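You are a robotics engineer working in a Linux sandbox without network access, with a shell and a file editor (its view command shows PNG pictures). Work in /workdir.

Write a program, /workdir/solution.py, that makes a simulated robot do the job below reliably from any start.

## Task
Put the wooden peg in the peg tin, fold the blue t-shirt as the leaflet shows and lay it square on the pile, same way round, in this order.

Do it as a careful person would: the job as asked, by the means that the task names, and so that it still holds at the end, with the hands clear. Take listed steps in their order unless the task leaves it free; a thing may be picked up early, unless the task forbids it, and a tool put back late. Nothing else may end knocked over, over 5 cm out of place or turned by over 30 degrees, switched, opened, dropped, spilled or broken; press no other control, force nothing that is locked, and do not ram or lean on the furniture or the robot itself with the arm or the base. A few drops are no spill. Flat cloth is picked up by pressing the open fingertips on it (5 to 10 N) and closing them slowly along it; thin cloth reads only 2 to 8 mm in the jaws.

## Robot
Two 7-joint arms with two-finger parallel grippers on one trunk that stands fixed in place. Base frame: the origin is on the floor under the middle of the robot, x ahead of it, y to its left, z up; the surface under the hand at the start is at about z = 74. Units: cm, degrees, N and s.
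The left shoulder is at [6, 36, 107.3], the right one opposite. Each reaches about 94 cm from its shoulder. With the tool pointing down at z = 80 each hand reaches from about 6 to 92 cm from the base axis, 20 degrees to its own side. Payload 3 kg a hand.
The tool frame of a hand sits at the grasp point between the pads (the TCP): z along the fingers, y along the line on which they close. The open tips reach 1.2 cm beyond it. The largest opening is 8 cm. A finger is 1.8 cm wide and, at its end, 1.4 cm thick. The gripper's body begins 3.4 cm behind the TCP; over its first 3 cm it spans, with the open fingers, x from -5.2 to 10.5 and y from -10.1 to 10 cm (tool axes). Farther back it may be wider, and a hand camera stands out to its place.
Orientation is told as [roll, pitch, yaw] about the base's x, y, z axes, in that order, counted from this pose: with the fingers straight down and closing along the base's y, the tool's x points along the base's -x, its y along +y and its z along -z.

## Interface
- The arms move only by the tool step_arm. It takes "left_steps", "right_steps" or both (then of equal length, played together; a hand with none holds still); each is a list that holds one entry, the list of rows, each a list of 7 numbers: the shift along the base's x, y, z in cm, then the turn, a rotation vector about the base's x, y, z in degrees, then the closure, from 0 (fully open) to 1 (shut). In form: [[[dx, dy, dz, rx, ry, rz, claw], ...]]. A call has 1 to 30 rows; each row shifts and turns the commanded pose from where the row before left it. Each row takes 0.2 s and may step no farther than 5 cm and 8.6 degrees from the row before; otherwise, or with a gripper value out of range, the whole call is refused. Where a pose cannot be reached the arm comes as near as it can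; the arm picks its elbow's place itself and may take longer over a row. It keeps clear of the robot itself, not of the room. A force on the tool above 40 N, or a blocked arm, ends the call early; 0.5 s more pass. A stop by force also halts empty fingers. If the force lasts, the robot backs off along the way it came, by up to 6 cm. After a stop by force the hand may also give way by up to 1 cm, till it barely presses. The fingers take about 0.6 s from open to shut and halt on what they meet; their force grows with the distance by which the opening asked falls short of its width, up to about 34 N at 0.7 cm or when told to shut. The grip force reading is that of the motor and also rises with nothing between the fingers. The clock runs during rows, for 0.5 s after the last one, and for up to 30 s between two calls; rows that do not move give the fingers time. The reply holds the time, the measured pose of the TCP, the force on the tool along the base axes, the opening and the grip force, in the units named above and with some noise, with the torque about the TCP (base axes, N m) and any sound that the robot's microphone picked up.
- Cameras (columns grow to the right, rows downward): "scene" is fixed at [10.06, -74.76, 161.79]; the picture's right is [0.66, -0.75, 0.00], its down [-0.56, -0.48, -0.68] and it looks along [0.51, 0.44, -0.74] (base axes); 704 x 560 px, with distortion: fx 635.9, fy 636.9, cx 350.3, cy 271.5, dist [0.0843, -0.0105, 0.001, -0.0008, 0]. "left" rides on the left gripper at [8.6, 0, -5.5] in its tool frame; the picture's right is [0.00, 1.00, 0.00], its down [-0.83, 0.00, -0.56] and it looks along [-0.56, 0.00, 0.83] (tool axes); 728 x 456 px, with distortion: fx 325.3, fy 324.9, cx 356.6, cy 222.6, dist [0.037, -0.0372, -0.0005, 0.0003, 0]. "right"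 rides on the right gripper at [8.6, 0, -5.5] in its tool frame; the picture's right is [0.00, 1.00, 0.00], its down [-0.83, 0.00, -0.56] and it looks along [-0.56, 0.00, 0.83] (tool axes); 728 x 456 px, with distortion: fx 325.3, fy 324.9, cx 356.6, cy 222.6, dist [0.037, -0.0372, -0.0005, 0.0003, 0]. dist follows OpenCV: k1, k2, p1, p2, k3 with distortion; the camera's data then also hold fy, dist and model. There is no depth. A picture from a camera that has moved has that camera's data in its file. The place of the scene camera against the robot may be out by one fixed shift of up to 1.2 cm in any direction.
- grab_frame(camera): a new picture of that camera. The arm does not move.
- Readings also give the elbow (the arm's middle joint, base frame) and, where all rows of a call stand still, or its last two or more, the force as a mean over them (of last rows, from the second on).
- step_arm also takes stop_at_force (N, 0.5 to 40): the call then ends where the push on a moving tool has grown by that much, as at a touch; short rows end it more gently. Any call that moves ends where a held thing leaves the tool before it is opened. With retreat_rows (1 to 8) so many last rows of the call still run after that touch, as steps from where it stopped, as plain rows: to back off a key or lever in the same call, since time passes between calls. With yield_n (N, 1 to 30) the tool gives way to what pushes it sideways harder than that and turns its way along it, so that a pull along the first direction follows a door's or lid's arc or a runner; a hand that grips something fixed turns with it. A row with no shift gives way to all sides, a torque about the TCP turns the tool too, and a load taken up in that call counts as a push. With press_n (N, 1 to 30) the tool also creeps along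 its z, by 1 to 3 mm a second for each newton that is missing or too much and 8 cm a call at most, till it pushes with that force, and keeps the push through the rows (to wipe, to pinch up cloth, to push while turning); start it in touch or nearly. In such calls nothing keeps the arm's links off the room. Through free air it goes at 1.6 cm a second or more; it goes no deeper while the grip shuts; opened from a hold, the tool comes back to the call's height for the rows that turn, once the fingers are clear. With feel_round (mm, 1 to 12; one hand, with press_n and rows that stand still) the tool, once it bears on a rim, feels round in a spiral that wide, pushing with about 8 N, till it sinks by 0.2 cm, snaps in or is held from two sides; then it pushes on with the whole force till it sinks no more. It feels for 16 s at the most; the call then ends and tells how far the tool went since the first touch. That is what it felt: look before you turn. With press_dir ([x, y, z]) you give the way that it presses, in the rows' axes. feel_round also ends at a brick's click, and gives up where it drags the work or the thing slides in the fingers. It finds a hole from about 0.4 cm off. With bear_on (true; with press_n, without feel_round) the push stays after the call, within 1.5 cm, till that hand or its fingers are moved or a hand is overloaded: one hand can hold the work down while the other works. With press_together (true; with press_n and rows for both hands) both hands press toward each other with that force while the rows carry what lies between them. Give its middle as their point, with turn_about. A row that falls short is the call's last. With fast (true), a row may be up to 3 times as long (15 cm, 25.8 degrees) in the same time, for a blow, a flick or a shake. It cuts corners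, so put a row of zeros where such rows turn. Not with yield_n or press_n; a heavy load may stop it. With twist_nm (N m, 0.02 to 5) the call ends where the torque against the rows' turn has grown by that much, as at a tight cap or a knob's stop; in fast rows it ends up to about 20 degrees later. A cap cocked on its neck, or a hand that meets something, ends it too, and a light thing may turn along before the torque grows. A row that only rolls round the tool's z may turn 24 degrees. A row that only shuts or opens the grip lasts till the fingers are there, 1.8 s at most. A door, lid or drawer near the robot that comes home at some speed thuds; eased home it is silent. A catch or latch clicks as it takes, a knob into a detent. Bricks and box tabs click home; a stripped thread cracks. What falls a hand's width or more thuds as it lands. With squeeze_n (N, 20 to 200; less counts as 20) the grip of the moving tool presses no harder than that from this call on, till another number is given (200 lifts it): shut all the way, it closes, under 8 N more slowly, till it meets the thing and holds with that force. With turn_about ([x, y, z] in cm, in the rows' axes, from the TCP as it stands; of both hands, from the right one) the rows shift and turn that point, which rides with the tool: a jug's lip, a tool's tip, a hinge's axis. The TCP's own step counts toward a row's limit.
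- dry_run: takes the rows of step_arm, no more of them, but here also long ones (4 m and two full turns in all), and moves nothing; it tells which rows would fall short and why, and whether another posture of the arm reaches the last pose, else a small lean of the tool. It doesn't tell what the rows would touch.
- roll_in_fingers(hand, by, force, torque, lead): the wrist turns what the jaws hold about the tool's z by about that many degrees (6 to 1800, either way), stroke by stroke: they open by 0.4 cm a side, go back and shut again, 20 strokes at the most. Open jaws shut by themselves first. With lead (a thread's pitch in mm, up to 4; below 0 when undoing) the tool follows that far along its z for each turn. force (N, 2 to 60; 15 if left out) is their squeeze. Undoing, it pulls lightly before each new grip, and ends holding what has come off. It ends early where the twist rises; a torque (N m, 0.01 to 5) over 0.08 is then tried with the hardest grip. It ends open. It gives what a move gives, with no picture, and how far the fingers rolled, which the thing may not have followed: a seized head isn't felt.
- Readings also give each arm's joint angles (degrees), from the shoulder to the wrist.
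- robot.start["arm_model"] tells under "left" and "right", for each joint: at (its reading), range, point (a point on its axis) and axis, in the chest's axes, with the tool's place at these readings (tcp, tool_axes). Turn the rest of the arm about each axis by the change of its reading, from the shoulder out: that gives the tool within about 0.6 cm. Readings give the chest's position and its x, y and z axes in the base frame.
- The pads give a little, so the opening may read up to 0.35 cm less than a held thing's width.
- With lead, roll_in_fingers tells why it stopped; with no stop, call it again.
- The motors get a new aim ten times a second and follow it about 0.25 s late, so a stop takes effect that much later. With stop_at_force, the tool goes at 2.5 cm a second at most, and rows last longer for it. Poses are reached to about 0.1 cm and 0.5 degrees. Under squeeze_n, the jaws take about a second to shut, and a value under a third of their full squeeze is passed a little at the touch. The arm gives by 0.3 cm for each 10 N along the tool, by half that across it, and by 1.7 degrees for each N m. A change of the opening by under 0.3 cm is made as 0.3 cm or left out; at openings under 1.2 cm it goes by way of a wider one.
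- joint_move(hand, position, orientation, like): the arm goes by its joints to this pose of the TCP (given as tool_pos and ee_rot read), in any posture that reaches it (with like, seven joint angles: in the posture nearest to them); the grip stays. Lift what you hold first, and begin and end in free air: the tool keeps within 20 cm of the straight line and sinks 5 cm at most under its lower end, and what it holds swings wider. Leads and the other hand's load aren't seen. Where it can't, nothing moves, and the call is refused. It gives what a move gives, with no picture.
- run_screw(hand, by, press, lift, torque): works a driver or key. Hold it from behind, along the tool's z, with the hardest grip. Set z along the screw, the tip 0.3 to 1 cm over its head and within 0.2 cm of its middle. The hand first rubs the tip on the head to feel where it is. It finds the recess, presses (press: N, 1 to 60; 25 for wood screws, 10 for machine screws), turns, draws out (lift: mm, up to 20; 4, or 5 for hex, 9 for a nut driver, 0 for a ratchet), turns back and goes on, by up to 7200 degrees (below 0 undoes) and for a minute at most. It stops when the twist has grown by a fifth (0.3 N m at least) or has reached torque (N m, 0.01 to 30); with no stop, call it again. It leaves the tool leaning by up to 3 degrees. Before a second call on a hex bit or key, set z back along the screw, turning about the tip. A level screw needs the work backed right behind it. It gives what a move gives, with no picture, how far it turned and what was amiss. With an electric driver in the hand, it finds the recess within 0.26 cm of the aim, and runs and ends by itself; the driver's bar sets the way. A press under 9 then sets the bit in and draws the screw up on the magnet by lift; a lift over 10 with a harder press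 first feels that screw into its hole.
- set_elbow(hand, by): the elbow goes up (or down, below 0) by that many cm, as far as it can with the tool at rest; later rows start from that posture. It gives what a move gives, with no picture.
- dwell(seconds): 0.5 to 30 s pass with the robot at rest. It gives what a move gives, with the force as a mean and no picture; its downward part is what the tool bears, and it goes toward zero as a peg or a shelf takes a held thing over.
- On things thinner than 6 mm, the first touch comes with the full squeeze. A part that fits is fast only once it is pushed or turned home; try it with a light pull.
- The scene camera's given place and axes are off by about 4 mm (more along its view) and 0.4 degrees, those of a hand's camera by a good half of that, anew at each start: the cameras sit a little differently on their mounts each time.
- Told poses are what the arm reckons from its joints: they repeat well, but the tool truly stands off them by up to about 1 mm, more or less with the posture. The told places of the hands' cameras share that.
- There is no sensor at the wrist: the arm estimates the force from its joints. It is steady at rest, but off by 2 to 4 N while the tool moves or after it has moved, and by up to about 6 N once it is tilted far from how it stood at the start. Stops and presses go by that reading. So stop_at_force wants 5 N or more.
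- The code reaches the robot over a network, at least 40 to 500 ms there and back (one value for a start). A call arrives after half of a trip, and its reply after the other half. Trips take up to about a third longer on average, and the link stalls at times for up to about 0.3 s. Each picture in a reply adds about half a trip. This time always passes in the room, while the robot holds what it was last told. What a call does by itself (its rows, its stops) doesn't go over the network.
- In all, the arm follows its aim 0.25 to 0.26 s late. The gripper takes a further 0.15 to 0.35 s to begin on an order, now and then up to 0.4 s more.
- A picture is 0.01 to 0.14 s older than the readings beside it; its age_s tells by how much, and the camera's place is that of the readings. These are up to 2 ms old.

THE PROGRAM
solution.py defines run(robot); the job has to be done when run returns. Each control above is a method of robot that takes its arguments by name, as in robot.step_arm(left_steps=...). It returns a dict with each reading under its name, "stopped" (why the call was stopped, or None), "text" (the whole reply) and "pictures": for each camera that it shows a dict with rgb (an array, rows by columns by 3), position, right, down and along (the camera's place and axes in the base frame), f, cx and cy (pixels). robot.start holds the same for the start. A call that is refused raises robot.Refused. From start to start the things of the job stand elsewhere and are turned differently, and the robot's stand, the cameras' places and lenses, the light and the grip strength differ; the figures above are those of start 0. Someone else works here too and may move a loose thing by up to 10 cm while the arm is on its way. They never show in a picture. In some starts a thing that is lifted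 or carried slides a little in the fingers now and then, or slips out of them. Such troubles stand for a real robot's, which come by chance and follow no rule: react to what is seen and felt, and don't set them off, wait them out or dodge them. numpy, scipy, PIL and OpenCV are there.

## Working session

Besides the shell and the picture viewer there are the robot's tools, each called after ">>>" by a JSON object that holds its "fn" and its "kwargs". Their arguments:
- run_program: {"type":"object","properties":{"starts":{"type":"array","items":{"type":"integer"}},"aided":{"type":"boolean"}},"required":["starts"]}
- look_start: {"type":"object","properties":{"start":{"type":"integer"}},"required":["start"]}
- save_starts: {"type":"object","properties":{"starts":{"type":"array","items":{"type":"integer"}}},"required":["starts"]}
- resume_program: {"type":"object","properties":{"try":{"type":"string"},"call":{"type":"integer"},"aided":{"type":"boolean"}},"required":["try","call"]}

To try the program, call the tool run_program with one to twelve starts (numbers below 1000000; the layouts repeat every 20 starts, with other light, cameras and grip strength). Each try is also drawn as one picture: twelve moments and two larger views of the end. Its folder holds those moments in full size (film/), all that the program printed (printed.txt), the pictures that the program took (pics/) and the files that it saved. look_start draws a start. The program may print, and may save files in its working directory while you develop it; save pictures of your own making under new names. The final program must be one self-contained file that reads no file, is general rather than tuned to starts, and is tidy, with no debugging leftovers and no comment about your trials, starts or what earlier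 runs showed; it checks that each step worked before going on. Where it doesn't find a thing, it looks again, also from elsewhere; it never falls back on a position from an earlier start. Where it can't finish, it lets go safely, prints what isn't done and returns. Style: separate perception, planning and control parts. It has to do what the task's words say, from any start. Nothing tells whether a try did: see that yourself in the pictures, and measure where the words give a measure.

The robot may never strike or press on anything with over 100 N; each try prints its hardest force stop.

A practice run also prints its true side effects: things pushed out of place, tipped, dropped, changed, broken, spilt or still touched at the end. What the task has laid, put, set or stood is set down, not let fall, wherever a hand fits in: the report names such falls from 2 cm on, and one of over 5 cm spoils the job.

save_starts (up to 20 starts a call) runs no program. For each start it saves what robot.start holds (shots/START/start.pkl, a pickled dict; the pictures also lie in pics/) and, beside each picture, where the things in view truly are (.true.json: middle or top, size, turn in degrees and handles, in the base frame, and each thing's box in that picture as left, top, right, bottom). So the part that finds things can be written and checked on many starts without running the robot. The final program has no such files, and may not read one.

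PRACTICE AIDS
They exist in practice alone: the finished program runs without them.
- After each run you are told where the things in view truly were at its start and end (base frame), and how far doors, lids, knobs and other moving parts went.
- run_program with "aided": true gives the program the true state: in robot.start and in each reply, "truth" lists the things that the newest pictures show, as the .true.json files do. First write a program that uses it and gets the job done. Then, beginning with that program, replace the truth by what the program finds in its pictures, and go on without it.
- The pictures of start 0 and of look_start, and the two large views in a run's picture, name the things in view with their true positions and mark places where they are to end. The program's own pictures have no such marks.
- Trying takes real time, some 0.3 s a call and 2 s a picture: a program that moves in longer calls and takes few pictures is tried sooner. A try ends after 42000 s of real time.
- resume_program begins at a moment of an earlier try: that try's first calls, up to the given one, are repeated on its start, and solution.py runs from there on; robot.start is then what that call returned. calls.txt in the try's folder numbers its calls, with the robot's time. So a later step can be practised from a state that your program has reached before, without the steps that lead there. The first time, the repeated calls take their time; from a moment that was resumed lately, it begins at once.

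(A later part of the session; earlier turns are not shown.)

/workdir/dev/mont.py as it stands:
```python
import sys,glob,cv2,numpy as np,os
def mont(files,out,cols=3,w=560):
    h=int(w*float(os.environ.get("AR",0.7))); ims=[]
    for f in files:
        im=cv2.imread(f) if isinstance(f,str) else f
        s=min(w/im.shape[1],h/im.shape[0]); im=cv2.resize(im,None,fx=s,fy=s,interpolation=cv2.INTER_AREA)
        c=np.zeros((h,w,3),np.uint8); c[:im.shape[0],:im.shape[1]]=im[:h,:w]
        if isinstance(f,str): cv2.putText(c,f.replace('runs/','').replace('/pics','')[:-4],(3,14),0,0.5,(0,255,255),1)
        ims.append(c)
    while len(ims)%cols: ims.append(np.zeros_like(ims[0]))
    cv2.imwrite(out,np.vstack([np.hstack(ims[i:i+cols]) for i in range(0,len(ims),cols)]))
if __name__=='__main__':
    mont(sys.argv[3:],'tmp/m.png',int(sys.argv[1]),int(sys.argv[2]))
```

>>> {"fn": "run_program", "kwargs": {"starts": [117,114,112,100,137,134,109,110,103,116,119,115], "aided": true}}

```text
start 117: the program ran to its end; ended at 50 s after 31 calls; force stops 0; side effects: none; picture: runs/015_start117/film.png
truly, at the start (base frame, cm): wooden peg middle [47.3, 24.0, 74.8], turned -23.0 degrees; peg tin middle [58.8, 26.2, 76.5], turned 62.0 degrees; blue t-shirt middle [47.1, -10.4, 74.2], its own corners (two of the hem, then the upper outer ends) [[25.5, -29.1, 74.2], [22.6, 4.1, 74.2], [56.3, 15.7, 74.3], [60.8, -34.5, 74.3]], the middle of its top edge [67.3, -8.6, 74.2], 100% lying open; folded blue t-shirt middle [40.5, -58.0, 77.1], turned -75.0 degrees; folded blue t-shirt middle [41.5, -56.8, 75.0], turned -78.0 degrees
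truly, at the end (base frame, cm): wooden peg middle [58.7, 25.4, 77.7], turned 168.0 degrees; peg tin middle [58.9, 26.6, 76.5], turned 62.0 degrees; blue t-shirt middle [47.1, -10.4, 74.2], its own corners (two of the hem, then the upper outer ends) [[25.5, -29.1, 74.2], [22.6, 4.1, 74.2], [56.3, 15.7, 74.3], [60.8, -34.5, 74.3]], the middle of its top edge [67.3, -8.6, 74.2], 100% lying open; folded blue t-shirt middle [41.4, -61.5, 77.1], turned -75.0 degrees; folded blue t-shirt middle [42.4, -60.2, 75.0], turned -78.0 degrees; t-shirt leaflet middle [81.5, -54.4, 87.3], turned -101.0 degrees

start 114: the program ran to its end; ended at 59 s after 31 calls; force stops 0; side effects: none; picture: runs/015_start114/film.png
truly, at the start (base frame, cm): wooden peg middle [50.1, 22.2, 74.8], turned 172.0 degrees; peg tin middle [41.1, 20.1, 76.5], turned 55.0 degrees; blue t-shirt middle [58.6, -14.6, 74.2], its own corners (two of the hem, then the upper outer ends) [[37.0, -33.2, 74.2], [34.1, 0.0, 74.2], [67.9, 11.5, 74.3], [72.2, -38.8, 74.3]], the middle of its top edge [78.8, -12.9, 74.2], 100% lying open; folded blue t-shirt middle [55.5, -56.9, 77.1], turned -75.0 degrees; folded blue t-shirt middle [56.5, -55.7, 75.0], turned -78.0 degrees; t-shirt leaflet middle [91.5, -52.5, 87.3], turned -83.0 degrees
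truly, at the end (base frame, cm): wooden peg middle [40.8, 19.5, 77.7], turned 157.0 degrees; peg tin middle [41.2, 20.7, 76.5], turned 55.0 degrees; blue t-shirt middle [58.6, -14.6, 74.2], its own corners (two of the hem, then the upper outer ends) [[37.0, -33.2, 74.2], [34.1, 0.0, 74.2], [67.9, 11.5, 74.3], [72.2, -38.8, 74.3]], the middle of its top edge [78.8, -12.9, 74.2], 100% lying open; folded blue t-shirt middle [56.2, -59.7, 77.1], turned -75.0 degrees; folded blue t-shirt middle [57.3, -58.4, 75.0], turned -78.0 degrees; t-shirt leaflet middle [91.5, -52.5, 87.3], turned -83.0 degrees

start 112: the program ran to its end; ended at 80 s after 65 calls; force stops 0; side effects: none; picture: runs/015_start112/film.png
truly, at the start (base frame, cm): wooden peg middle [50.8, 20.5, 74.8], turned -100.0 degrees; peg tin middle [48.4, 11.3, 76.5], turned -138.0 degrees; blue t-shirt middle [50.1, -19.4, 74.2], its own corners (two of the hem, then the upper outer ends) [[28.2, -37.7, 74.2], [25.8, -4.5, 74.2], [59.8, 6.6, 74.3], [63.4, -43.8, 74.3]], the middle of its top edge [70.3, -18.0, 74.2], 100% lying open; t-shirt leaflet middle [82.6, -49.5, 87.3], turned -86.0 degrees; folded blue t-shirt middle [51.7, -59.1, 77.1], turned -80.0 degrees
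truly, at the end (base frame, cm): wooden peg middle [52.0, 17.5, 74.8], turned 75.0 degrees; peg tin middle [48.4, 11.3, 76.5], turned -138.0 degrees; blue t-shirt middle [50.1, -19.4, 74.2], its own corners (two of the hem, then the upper outer ends) [[28.2, -37.7, 74.2], [25.8, -4.5, 74.2], [59.8, 6.6, 74.3], [63.4, -43.8, 74.3]], the middle of its top edge [70.3, -18.0, 74.2], 100% lying open
EXC JobError("the peg didn't get into the tin")

start 100: the program ran to its end; ended at 50 s after 31 calls; force stops 0; side effects: none; picture: runs/015_start100/film.png
truly, at the start (base frame, cm): wooden peg middle [58.9, 17.7, 74.8], turned 1.0 degrees; peg tin middle [49.2, 19.0, 76.5], turned 58.0 degrees; blue t-shirt middle [55.1, -14.4, 74.2], its own corners (two of the hem, then the upper outer ends) [[33.2, -32.7, 74.2], [30.8, 0.5, 74.2], [64.8, 11.6, 74.3], [68.4, -38.8, 74.3]], the middle of its top edge [75.3, -13.0, 74.2], 100% lying open; folded blue t-shirt middle [48.3, -51.1, 77.1], turned -99.0 degrees; folded blue t-shirt middle [49.2, -51.4, 75.0], turned -101.0 degrees
truly, at the end (base frame, cm): wooden peg middle [49.2, 19.1, 77.3], turned -17.0 degrees; peg tin middle [49.3, 19.1, 76.5], turned 58.0 degrees; blue t-shirt middle [55.1, -14.4, 74.2], its own corners (two of the hem, then the upper outer ends) [[33.2, -32.7, 74.2], [30.8, 0.5, 74.2], [64.8, 11.6, 74.3], [68.4, -38.8, 74.3]], the middle of its top edge [75.3, -13.0, 74.2], 100% lying open; folded blue t-shirt middle [47.7, -54.7, 77.1], turned -98.0 degrees; folded blue t-shirt middle [48.7, -55.0, 75.0], turned -101.0 degrees; t-shirt leaflet middle [87.1, -52.2, 87.3], turned -93.0 degrees

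start 137: the program ran to its end; ended at 51 s after 31 calls; force stops 0; side effects: none; picture: runs/015_start137/film.png
truly, at the start (base frame, cm): wooden peg middle [47.3, 24.0, 74.8], turned -23.0 degrees; peg tin middle [58.8, 26.2, 76.5], turned 62.0 degrees; blue t-shirt middle [47.1, -10.4, 74.2], its own corners (two of the hem, then the upper outer ends) [[25.5, -29.1, 74.2], [22.6, 4.1, 74.2], [56.3, 15.7, 74.3], [60.8, -34.5, 74.3]], the middle of its top edge [67.3, -8.6, 74.2], 100% lying open
truly, at the end (base frame, cm): wooden peg middle [58.6, 25.3, 77.7], turned 166.0 degrees; peg tin middle [58.8, 26.5, 76.5], turned 62.0 degrees; blue t-shirt middle [47.1, -10.4, 74.2], its own corners (two of the hem, then the upper outer ends) [[25.5, -29.1, 74.2], [22.6, 4.1, 74.2], [56.3, 15.7, 74.3], [60.8, -34.5, 74.3]], the middle of its top edge [67.3, -8.6, 74.2], 100% lying open; folded blue t-shirt middle [41.4, -61.3, 77.1], turned -76.0 degrees; folded blue t-shirt middle [42.4, -60.0, 75.0], turned -79.0 degrees; t-shirt leaflet middle [81.5, -54.4, 87.3], turned -101.0 degrees

start 134: the program ran to its end; ended at 61 s after 35 calls; force stops 0; side effects: none; picture: runs/015_start134/film.png
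truly, at the start (base frame, cm): wooden peg middle [50.1, 22.1, 74.8], turned 172.0 degrees; peg tin middle [41.1, 20.1, 76.5], turned 55.0 degrees; blue t-shirt middle [58.6, -14.6, 74.2], its own corners (two of the hem, then the upper outer ends) [[37.0, -33.2, 74.2], [34.1, 0.0, 74.2], [67.9, 11.5, 74.3], [72.2, -38.8, 74.3]], the middle of its top edge [78.8, -12.9, 74.2], 100% lying open; folded blue t-shirt middle [55.5, -56.9, 77.1], turned -75.0 degrees
truly, at the end (base frame, cm): wooden peg middle [40.9, 20.7, 77.5], turned 156.0 degrees; peg tin middle [41.5, 21.2, 76.5], turned 55.0 degrees; blue t-shirt middle [58.6, -14.6, 74.2], its own corners (two of the hem, then the upper outer ends) [[37.0, -33.2, 74.2], [34.1, 0.0, 74.2], [67.9, 11.5, 74.3], [72.2, -38.8, 74.3]], the middle of its top edge [78.8, -12.9, 74.2], 100% lying open; folded blue t-shirt middle [56.3, -59.8, 77.1], turned -75.0 degrees; folded blue t-shirt middle [57.3, -58.5, 75.0], turned -78.0 degrees; t-shirt leaflet middle [91.4, -52.5, 87.3], turned -83.0 degrees

start 109: the program ran to its end; ended at 50 s after 31 calls; force stops 0; side effects: none; picture: runs/015_start109/film.png
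truly, at the start (base frame, cm): wooden peg middle [36.3, -3.6, 74.8], turned -163.0 degrees; peg tin middle [64.4, 6.1, 76.5], turned 36.0 degrees; blue t-shirt middle [54.1, -30.9, 74.2], its own corners (two of the hem, then the upper outer ends) [[32.8, -49.9, 74.2], [29.4, -16.7, 74.2], [62.9, -4.6, 74.3], [68.1, -54.8, 74.3]], the middle of its top edge [74.3, -28.8, 74.2], 100% lying open; folded blue t-shirt middle [45.5, -68.8, 77.1], turned -121.0 degrees; folded blue t-shirt middle [46.4, -68.5, 75.0], turned -124.0 degrees
truly, at the end (base frame, cm): wooden peg middle [64.6, 5.8, 77.4], turned 152.0 degrees; peg tin middle [64.4, 6.2, 76.5], turned 36.0 degrees; blue t-shirt middle [54.1, -30.9, 74.2], its own corners (two of the hem, then the upper outer ends) [[32.8, -49.9, 74.2], [29.4, -16.7, 74.2], [62.9, -4.6, 74.3], [68.1, -54.8, 74.3]], the middle of its top edge [74.3, -28.8, 74.2], 100% lying open; folded blue t-shirt middle [43.7, -71.8, 77.1], turned -121.0 degrees; folded blue t-shirt middle [44.6, -71.6, 75.0], turned -124.0 degrees; t-shirt leaflet middle [82.6, -74.2, 87.3], turned -93.0 degrees

start 110: the program ran to its end; ended at 45 s after 31 calls; force stops 0; side effects: none; picture: runs/015_start110/film.png
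truly, at the start (base frame, cm): wooden peg middle [63.0, 6.4, 74.8], turned -130.0 degrees; peg tin middle [41.6, 15.1, 76.5], turned 33.0 degrees; blue t-shirt middle [55.3, -26.3, 74.2], its own corners (two of the hem, then the upper outer ends) [[33.2, -44.3, 74.2], [31.2, -11.1, 74.2], [65.3, -0.5, 74.3], [68.3, -50.8, 74.3]], the middle of its top edge [75.6, -25.1, 74.2], 100% lying open; folded blue t-shirt middle [57.3, -66.5, 77.1], turned -113.0 degrees; folded blue t-shirt middle [58.3, -66.0, 75.0], turned -116.0 degrees
truly, at the end (base frame, cm): wooden peg middle [41.9, 15.6, 77.4], turned 150.0 degrees; peg tin middle [41.9, 15.9, 76.5], turned 33.0 degrees; blue t-shirt middle [55.3, -26.3, 74.2], its own corners (two of the hem, then the upper outer ends) [[33.2, -44.3, 74.2], [31.2, -11.1, 74.2], [65.3, -0.5, 74.3], [68.3, -50.8, 74.3]], the middle of its top edge [75.6, -25.1, 74.2], 100% lying open; folded blue t-shirt middle [56.0, -69.6, 77.1], turned -113.0 degrees; folded blue t-shirt middle [57.0, -69.1, 75.0], turned -116.0 degrees; t-shirt leaflet middle [88.6, -59.2, 87.3], turned -94.0 degrees

start 103: the program ran to its end; ended at 74 s after 44 calls; force stops 0; side effects: none; picture: runs/015_start103/film.png
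truly, at the start (base frame, cm): wooden peg middle [43.9, 12.0, 74.8], turned 90.0 degrees; peg tin middle [54.6, 20.2, 76.5], turned -119.0 degrees; blue t-shirt middle [48.0, -20.4, 74.2], its own corners (two of the hem, then the upper outer ends) [[25.0, -37.3, 74.2], [24.7, -4.0, 74.2], [59.2, 5.0, 74.3], [59.8, -45.5, 74.3]], the middle of its top edge [68.3, -20.2, 74.2], 100% lying open; folded blue t-shirt middle [48.4, -61.3, 77.1], turned -76.0 degrees; folded blue t-shirt middle [49.4, -60.0, 75.0], turned -78.0 degrees
truly, at the end (base frame, cm): wooden peg middle [54.7, 20.1, 77.3], turned -18.0 degrees; peg tin middle [54.6, 20.2, 76.5], turned -119.0 degrees; blue t-shirt middle [48.0, -20.4, 74.2], its own corners (two of the hem, then the upper outer ends) [[25.0, -37.3, 74.2], [24.7, -4.0, 74.2], [59.2, 5.0, 74.3], [59.8, -45.5, 74.3]], the middle of its top edge [68.3, -20.2, 74.2], 100% lying open; folded blue t-shirt middle [49.1, -64.4, 77.1], turned -76.0 degrees; folded blue t-shirt middle [50.2, -63.1, 75.0], turned -79.0 degrees; t-shirt leaflet middle [77.1, -66.0, 87.3], turned -87.0 degrees

start 116: the program ran to its end; ended at 20 s after 13 calls; force stops 0; side effects: sr peg is still touched; picture: runs/015_start116/film.png
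truly, at the start (base frame, cm): wooden peg middle [45.5, 19.9, 74.8], turned 160.0 degrees; peg tin middle [57.4, 2.2, 76.5], turned 166.0 degrees; blue t-shirt middle [62.9, -25.6, 74.2], its own corners (two of the hem, then the upper outer ends) [[40.3, -43.0, 74.2], [39.2, -9.7, 74.2], [73.6, 0.1, 74.3], [75.2, -50.4, 74.3]], the middle of its top edge [83.2, -24.9, 74.2], 100% lying open; folded blue t-shirt middle [56.4, -65.6, 77.1], turned -100.0 degrees; folded blue t-shirt middle [57.4, -65.8, 75.0], turned -103.0 degrees
truly, at the end (base frame, cm): wooden peg middle [55.3, 8.7, 88.0], turned -123.0 degrees; peg tin middle [57.4, 2.2, 76.5], turned 166.0 degrees; blue t-shirt middle [62.9, -25.6, 74.2], its own corners (two of the hem, then the upper outer ends) [[40.3, -43.0, 74.2], [39.2, -9.7, 74.2], [73.6, 0.1, 74.3], [75.2, -50.4, 74.3]], the middle of its top edge [83.2, -24.9, 74.2], 100% lying open
EXC JobError("the left hand didn't get where it was sent")

start 119: the program ran to its end; ended at 62 s after 31 calls; force stops 0; side effects: none; picture: runs/015_start119/film.png
truly, at the start (base frame, cm): wooden peg middle [44.0, -0.4, 74.8], turned -68.0 degrees; peg tin middle [33.9, 17.1, 76.5], turned -100.0 degrees; blue t-shirt middle [48.2, -24.3, 74.2], its own corners (two of the hem, then the upper outer ends) [[26.2, -42.5, 74.2], [24.0, -9.3, 74.2], [58.0, 1.6, 74.3], [61.4, -48.8, 74.3]], the middle of its top edge [68.5, -23.0, 74.2], 100% lying open; folded blue t-shirt middle [45.6, -66.7, 77.1], turned -75.0 degrees; folded blue t-shirt middle [46.5, -65.5, 75.0], turned -77.0 degrees
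truly, at the end (base frame, cm): wooden peg middle [33.6, 17.2, 77.4], turned 147.0 degrees; peg tin middle [33.9, 17.2, 76.5], turned -100.0 degrees; blue t-shirt middle [48.2, -24.3, 74.2], its own corners (two of the hem, then the upper outer ends) [[26.2, -42.5, 74.2], [24.0, -9.3, 74.2], [58.0, 1.6, 74.3], [61.4, -48.8, 74.3]], the middle of its top edge [68.5, -23.0, 74.2], 100% lying open; folded blue t-shirt middle [46.4, -69.8, 77.1], turned -75.0 degrees; folded blue t-shirt middle [47.4, -68.5, 75.0], turned -78.0 degrees; t-shirt leaflet middle [84.2, -54.6, 87.3], turned -86.0 degrees

start 115: the program ran to its end; ended at 52 s after 35 calls; force stops 0; side effects: none; picture: runs/015_start115/film.png
truly, at the start (base frame, cm): wooden peg middle [33.9, 16.9, 74.8], turned 93.0 degrees; peg tin middle [42.7, 26.7, 76.5], turned 179.0 degrees; blue t-shirt middle [50.1, -19.4, 74.2], its own corners (two of the hem, then the upper outer ends) [[28.2, -37.7, 74.2], [25.8, -4.5, 74.2], [59.8, 6.6, 74.3], [63.4, -43.8, 74.3]], the middle of its top edge [70.3, -18.0, 74.2], 100% lying open
truly, at the end (base frame, cm): wooden peg middle [42.6, 26.9, 77.3], turned -8.0 degrees; peg tin middle [42.8, 26.9, 76.5], turned 179.0 degrees; blue t-shirt middle [50.1, -19.4, 74.2], its own corners (two of the hem, then the upper outer ends) [[28.2, -37.7, 74.2], [25.8, -4.5, 74.2], [59.8, 6.6, 74.3], [63.4, -43.8, 74.3]], the middle of its top edge [70.3, -18.0, 74.2], 100% lying open; folded blue t-shirt middle [50.5, -65.9, 77.1], turned -98.0 degrees; folded blue t-shirt middle [51.5, -66.2, 75.0], turned -101.0 degrees; t-shirt leaflet middle [80.5, -60.8, 87.3], turned -85.0 degrees
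```

```bash
cd /workdir && grep -v truth runs/015_start112/log.txt | sed -n 5,26p | cut -c1-170; echo; grep -v truth runs/015_start116/log.txt | sed -n 8,18p | cut -c1-220; echo;  grep -v truth runs/015_start103/log.txt | sed -n 8,26p | cut -c1-170; grep "peg score" runs/015_start1{15,34}/log.txt; python3 dev/mont.py 3 480 $(ls runs/015_start112/pics/*_left.png | sed -n '5p;9p;21p')
```

```text
t=3.8 put_peg_in_tin/look/follow | l [47.7, 14.0, 114.7] [0, 20, 0] F[1, 1, 0] gap 8.00 gf 0 q[13, -4, 11, 107, 8, 94, 23]
peg score 0.8 [51.  20.2] -7.5
t=7.2 grip_peg/look/follow | l [53.2, 20.2, 90.8] [0, 20, 0] F[1, 1, 0] gap 8.00 gf 0 q[9, 15, 7, 121, 5, 64, 14]
peg score 0.82 [50.8 20.2] -12.5
t=9.1 put_peg_in_tin/grip_peg/follow | l [52.2, 19.9, 82.0] [-4, 22, -14] F[0, 1, -1] gap 3.77 gf 0 q[9, 24, 8, 122, 3, 55, 2]
peg score 0.72 [51.  20.2] -12.5
t=13.0 put_peg_in_tin/grip_peg/feel_along | l [52.1, 19.9, 74.7] [-4, 22, -14] F[1, 0, 0] gap 3.77 gf 0 q[10, 34, 8, 120, 1, 48, 2]
t=14.2 put_peg_in_tin/grip_peg/set_gap | l [52.1, 19.9, 74.6] [-4, 22, -14] F[1, 0, 0] gap 1.38 gf 24 q[10, 34, 8, 120, 1, 48, 2]
t=15.4 put_peg_in_tin/take_peg_to_tin/carry | l [52.2, 19.9, 84.9] [-4, 22, -14] F[0, 2, -1] gap 0.00 gf 19 q[9, 21, 9, 122, 3, 59, 2]
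   !! ['stopped in row 3 (left hand): the held thing left the tool; the commanded pose is now the measured one']
t=18.8 look_at_tin/look/follow | l [53.1, 6.0, 90.8] [0, 20, -120] F[1, -2, 1] gap 8.00 gf 0 q[17, 17, 21, 122, -34, 51, -59]
tin score 0.61 [48.55 11.3 ]
t=20.9 take_peg_to_tin/stand_peg_in_tin/carry | l [47.1, 8.7, 86.1] [0, -28, -120] F[0, 2, -2] gap 8.00 gf 0 q[-13, 16, 40, 136, 30, 37, -120]
t=22.5 take_peg_to_tin/release_peg/set_gap | l [47.1, 8.7, 86.1] [0, -28, -120] F[0, 2, -2] gap 2.55 gf 0 q[-13, 16, 40, 136, 30, 37, -120]
t=23.7 take_peg_to_tin/release_peg/follow | l [47.0, 8.7, 95.0] [0, -28, -120] F[1, 2, -1] gap 2.55 gf 0 q[-16, 2, 42, 135, 34, 51, -118]
t=25.4 look_at_tin/look/follow | l [47.6, 9.5, 90.8] [0, 20, -120] F[0, 0, 3] gap 8.00 gf 0 q[-2, 8, 40, 135, -35, 47, -56]
tin score 0.47 [48.6  11.35]
tin share 0.20105332
t=29.3 run/put_peg_in_tin/follow | l [47.8, 14.0, 114.9] [0, 20, 0] F[2, 0, -1] gap 8.00 gf 0 q[-8, -4, 31, 107, 10, 95, 22] | r [48.8, -32.0, 114.8] [0, 20, 0] F[2, 0, 3
t=30.1 put_peg_in_tin/look/follow | l [47.8, 14.0, 114.7] [0, 20, 0] F[2, 0, 0] gap 8.00 gf 0 q[-8, -4, 31, 107, 10, 95, 21]
tin score 0.67 [48.2 11.4]
t=31.1 put_peg_in_tin/look/follow | l [47.8, 14.0, 114.8] [0, 20, 0] F[2, 0, 0] gap 8.00 gf 0 q[-8, -4, 31, 107, 10, 95, 21]

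peg score 0.88 [45.8 20. ] 67.5
t=10.2 put_peg_in_tin/grip_peg/follow | l [46.3, 21.3, 81.9] [0, 22, 67] F[0, 0, 0] gap 3.76 gf 0 q[9, 11, 6, 146, 41, 32, 46]
peg score 1.01 [45.8 20.2] 70.0
t=14.3 put_peg_in_tin/grip_peg/feel_along | l [46.3, 21.2, 74.4] [0, 22, 67] F[0, 0, -1] gap 3.76 gf 0 q[8, 25, 10, 142, 49, 24, 37]
t=15.6 put_peg_in_tin/grip_peg/set_gap | l [46.3, 21.2, 74.5] [0, 22, 67] F[0, 0, -1] gap 1.56 gf 20 q[8, 25, 10, 142, 49, 24, 37]
t=16.8 put_peg_in_tin/take_peg_to_tin/carry | l [46.3, 21.4, 85.0] [0, 22, 68] F[0, 0, -2] gap 1.56 gf 20 q[9, 6, 6, 147, 38, 36, 50]
t=20.4 look_at_tin/look/carry | l [54.1, 9.5, 87.7] [1, 21, 147] F[0, 0, 0] gap 1.56 gf 20 q[103, 40, -70, 134, 83, 34, 119]
   !! ['left hand out of reach, approached as far as the arm can: row 11 (row 11: joint 7 at its end (1 is at the shoulder); short by 0.9 cm and 5.0 degrees)']
Traceback (most recent call last):
  File "solution.py", line 1442, in run
    _run(robot)

peg score 0.75 [43.6 11.8] 0.0
t=10.3 put_peg_in_tin/grip_peg/follow | l [45.0, 11.8, 81.9] [0, 22, 0] F[0, -2, 0] gap 3.75 gf 0 q[17, 20, 11, 130, 8, 50, 22]
peg score 0.74 [44.  11.8] 0.0
t=14.5 put_peg_in_tin/grip_peg/feel_along | l [45.0, 11.8, 74.5] [0, 22, 0] F[0, -2, 1] gap 3.75 gf 0 q[18, 30, 10, 128, 7, 41, 22]
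t=15.8 put_peg_in_tin/grip_peg/set_gap | l [45.0, 11.8, 74.5] [0, 22, 0] F[0, -2, 1] gap 0.00 gf 19 q[18, 30, 10, 128, 7, 41, 22]
t=17.1 grip_peg/release_peg/set_gap | l [45.0, 11.8, 74.5] [0, 22, 0] F[0, -2, 1] gap 2.59 gf 0 q[18, 30, 10, 128, 7, 41, 22]
t=18.4 grip_peg/release_peg/follow | l [45.0, 11.8, 83.5] [0, 22, 0] F[0, -2, -1] gap 2.59 gf 0 q[17, 18, 11, 130, 9, 52, 22]
t=20.6 run/put_peg_in_tin/follow | l [47.8, 14.1, 114.7] [0, 20, 0] F[-1, -1, -1] gap 2.59 gf 0 q[14, -4, 10, 107, 8, 94, 23] | r [48.8, -32.0, 114.8] [0, 20, 0] F[0, 0, 
t=22.3 put_peg_in_tin/look/follow | l [47.7, 13.9, 114.8] [0, 20, 0] F[0, -1, -1] gap 7.99 gf 0 q[14, -4, 10, 107, 8, 95, 23]
tin score 0.65 [54.2  19.95]
t=23.9 put_peg_in_tin/look/follow | l [47.8, 14.0, 114.7] [0, 20, 0] F[0, -1, -1] gap 7.99 gf 0 q[14, -4, 10, 108, 8, 94, 22]
peg score 0.82 [40.2 19.8] 35.0
t=27.7 grip_peg/look/follow | l [42.3, 19.8, 90.9] [0, 20, 0] F[-1, -2, 1] gap 7.99 gf 0 q[12, 0, 9, 142, 9, 58, 15]
peg score 0.85 [40.2 19.8] 35.0
t=30.0 put_peg_in_tin/grip_peg/follow | l [41.4, 20.6, 82.0] [0, 22, 35] F[0, -4, 1] gap 3.75 gf 0 q[11, 9, 8, 148, 26, 40, 31]
peg score 0.92 [40.4 19.8] 35.0
t=34.3 put_peg_in_tin/grip_peg/feel_along | l [41.3, 20.6, 74.4] [0, 22, 35] F[0, -2, 0] gap 3.75 gf 0 q[10, 22, 9, 146, 30, 29, 25]
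t=35.6 put_peg_in_tin/grip_peg/set_gap | l [41.3, 20.6, 74.5] [0, 22, 35] F[0, -2, 0] gap 1.57 gf 26 q[10, 22, 9, 146, 30, 29, 25]
t=37.0 put_peg_in_tin/take_peg_to_tin/carry | l [41.4, 20.7, 84.9] [0, 22, 35] F[0, -2, -1] gap 1.57 gf 25 q[10, 4, 7, 149, 25, 44, 32]
runs/015_start115/log.txt:peg score 0.8 [34.  16.2] 2.5
runs/015_start115/log.txt:peg score 0.83 [34.2 16.4] 2.5
runs/015_start115/log.txt:peg score 0.66 [34.  16.2] 0.0
runs/015_start134/log.txt:peg score 0.72 [49.8 21.6] 80.0
runs/015_start134/log.txt:peg score 0.8 [49.8 21.6] 80.0
runs/015_start134/log.txt:peg score 0.69 [50.2 21.8] 80.0
```

View /workdir/tmp/m.png

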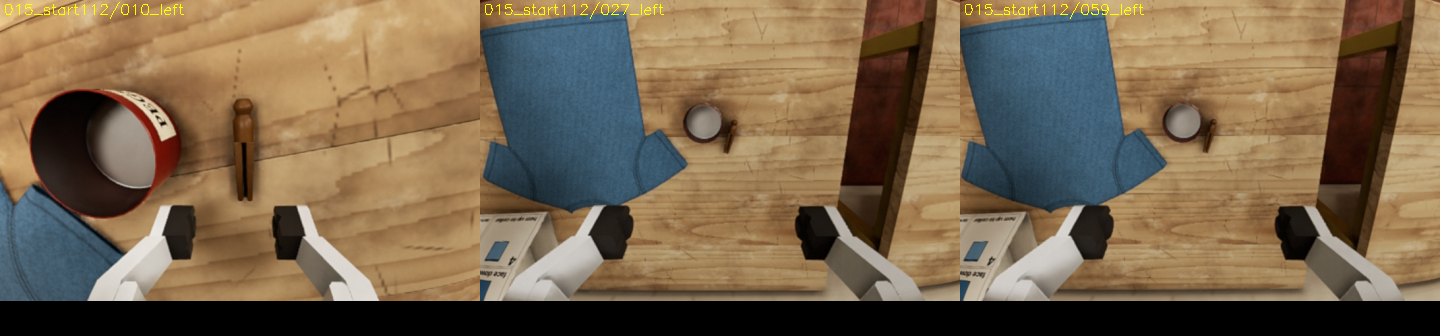

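```bash
cd /workdir && grep -v truth runs/015_start112/log.txt | sed -n 27,34p | cut -c1-170; python3 dev/mont.py 3 480 $(ls runs/015_start112/pics/*_left.png | sed -n '11p;12p') $(ls runs/015_start134/pics/*_left.png | sed -n '7p'); grep -v truth runs/015_start134/log.txt | sed -n 14,25p | cut -c1-170
```

```text
peg score 0.48 [50.6 15.8] -52.5
t=34.7 grip_peg/look/follow | l [52.7, 15.8, 90.7] [0, 20, 0] F[2, 0, 0] gap 8.00 gf 0 q[-9, 18, 31, 119, -2, 64, 24]
peg score 0.48 [50.6 16. ] -50.0
t=37.1 put_peg_in_tin/grip_peg/follow | l [51.6, 15.0, 82.0] [-22, 20, -58] F[1, 0, 0] gap 3.83 gf 0 q[-10, 35, 34, 112, -13, 68, -22]
peg score 0.36 [51.2 15.4] 32.5
t=39.4 run/put_peg_in_tin/follow | l [47.7, 14.0, 114.7] [0, 20, 0] F[2, 2, -1] gap 3.83 gf 0 q[-14, -5, 37, 108, 10, 94, 22] | r [48.8, -32.0, 114.8] [0, 20, 0] F[1, 0, 
t=40.7 put_peg_in_tin/look/follow | l [47.9, 14.0, 114.8] [0, 20, 0] F[1, 1, 0] gap 8.00 gf 0 q[-14, -4, 37, 107, 10, 95, 21]
tin score 0.66 [48.2 11.4]
   !! ['head pan, tilt: [-11.6, 54.8]']
peg score 0.69 [50.2 21.8] 80.0
t=18.0 put_peg_in_tin/grip_peg/feel_along | l [49.6, 20.2, 75.0] [-13, 21, -104] F[1, 0, 1] gap 3.79 gf 0 q[14, 30, 10, 128, -34, 45, -49]
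   !! ['head pan, tilt: [-11.6, 54.8]', "stopped in row 8 (left hand): the force on the tool changed by as much as was asked; the commanded pose now lies on the row's lin
t=19.4 put_peg_in_tin/grip_peg/set_gap | l [49.6, 20.2, 75.0] [-13, 21, -104] F[1, 0, 0] gap 1.30 gf 25 q[14, 30, 10, 128, -34, 45, -49]
   !! ['head pan, tilt: [-11.6, 54.8]']
t=20.8 put_peg_in_tin/take_peg_to_tin/carry | l [49.5, 20.2, 85.0] [-13, 22, -105] F[1, 0, 0] gap 1.30 gf 25 q[12, 16, 14, 131, -27, 55, -56]
   !! ['head pan, tilt: [-11.6, 54.8]']
t=22.2 look_at_tin/look/carry | l [46.4, 14.7, 90.8] [0, 20, -115] F[1, 0, -1] gap 1.30 gf 25 q[14, 1, 19, 142, -30, 44, -59]
   !! ['head pan, tilt: [-11.6, 54.8]']
tin score 0.19 [40.75 20.45]
NOT SEEN the peg tin can't be seen
```

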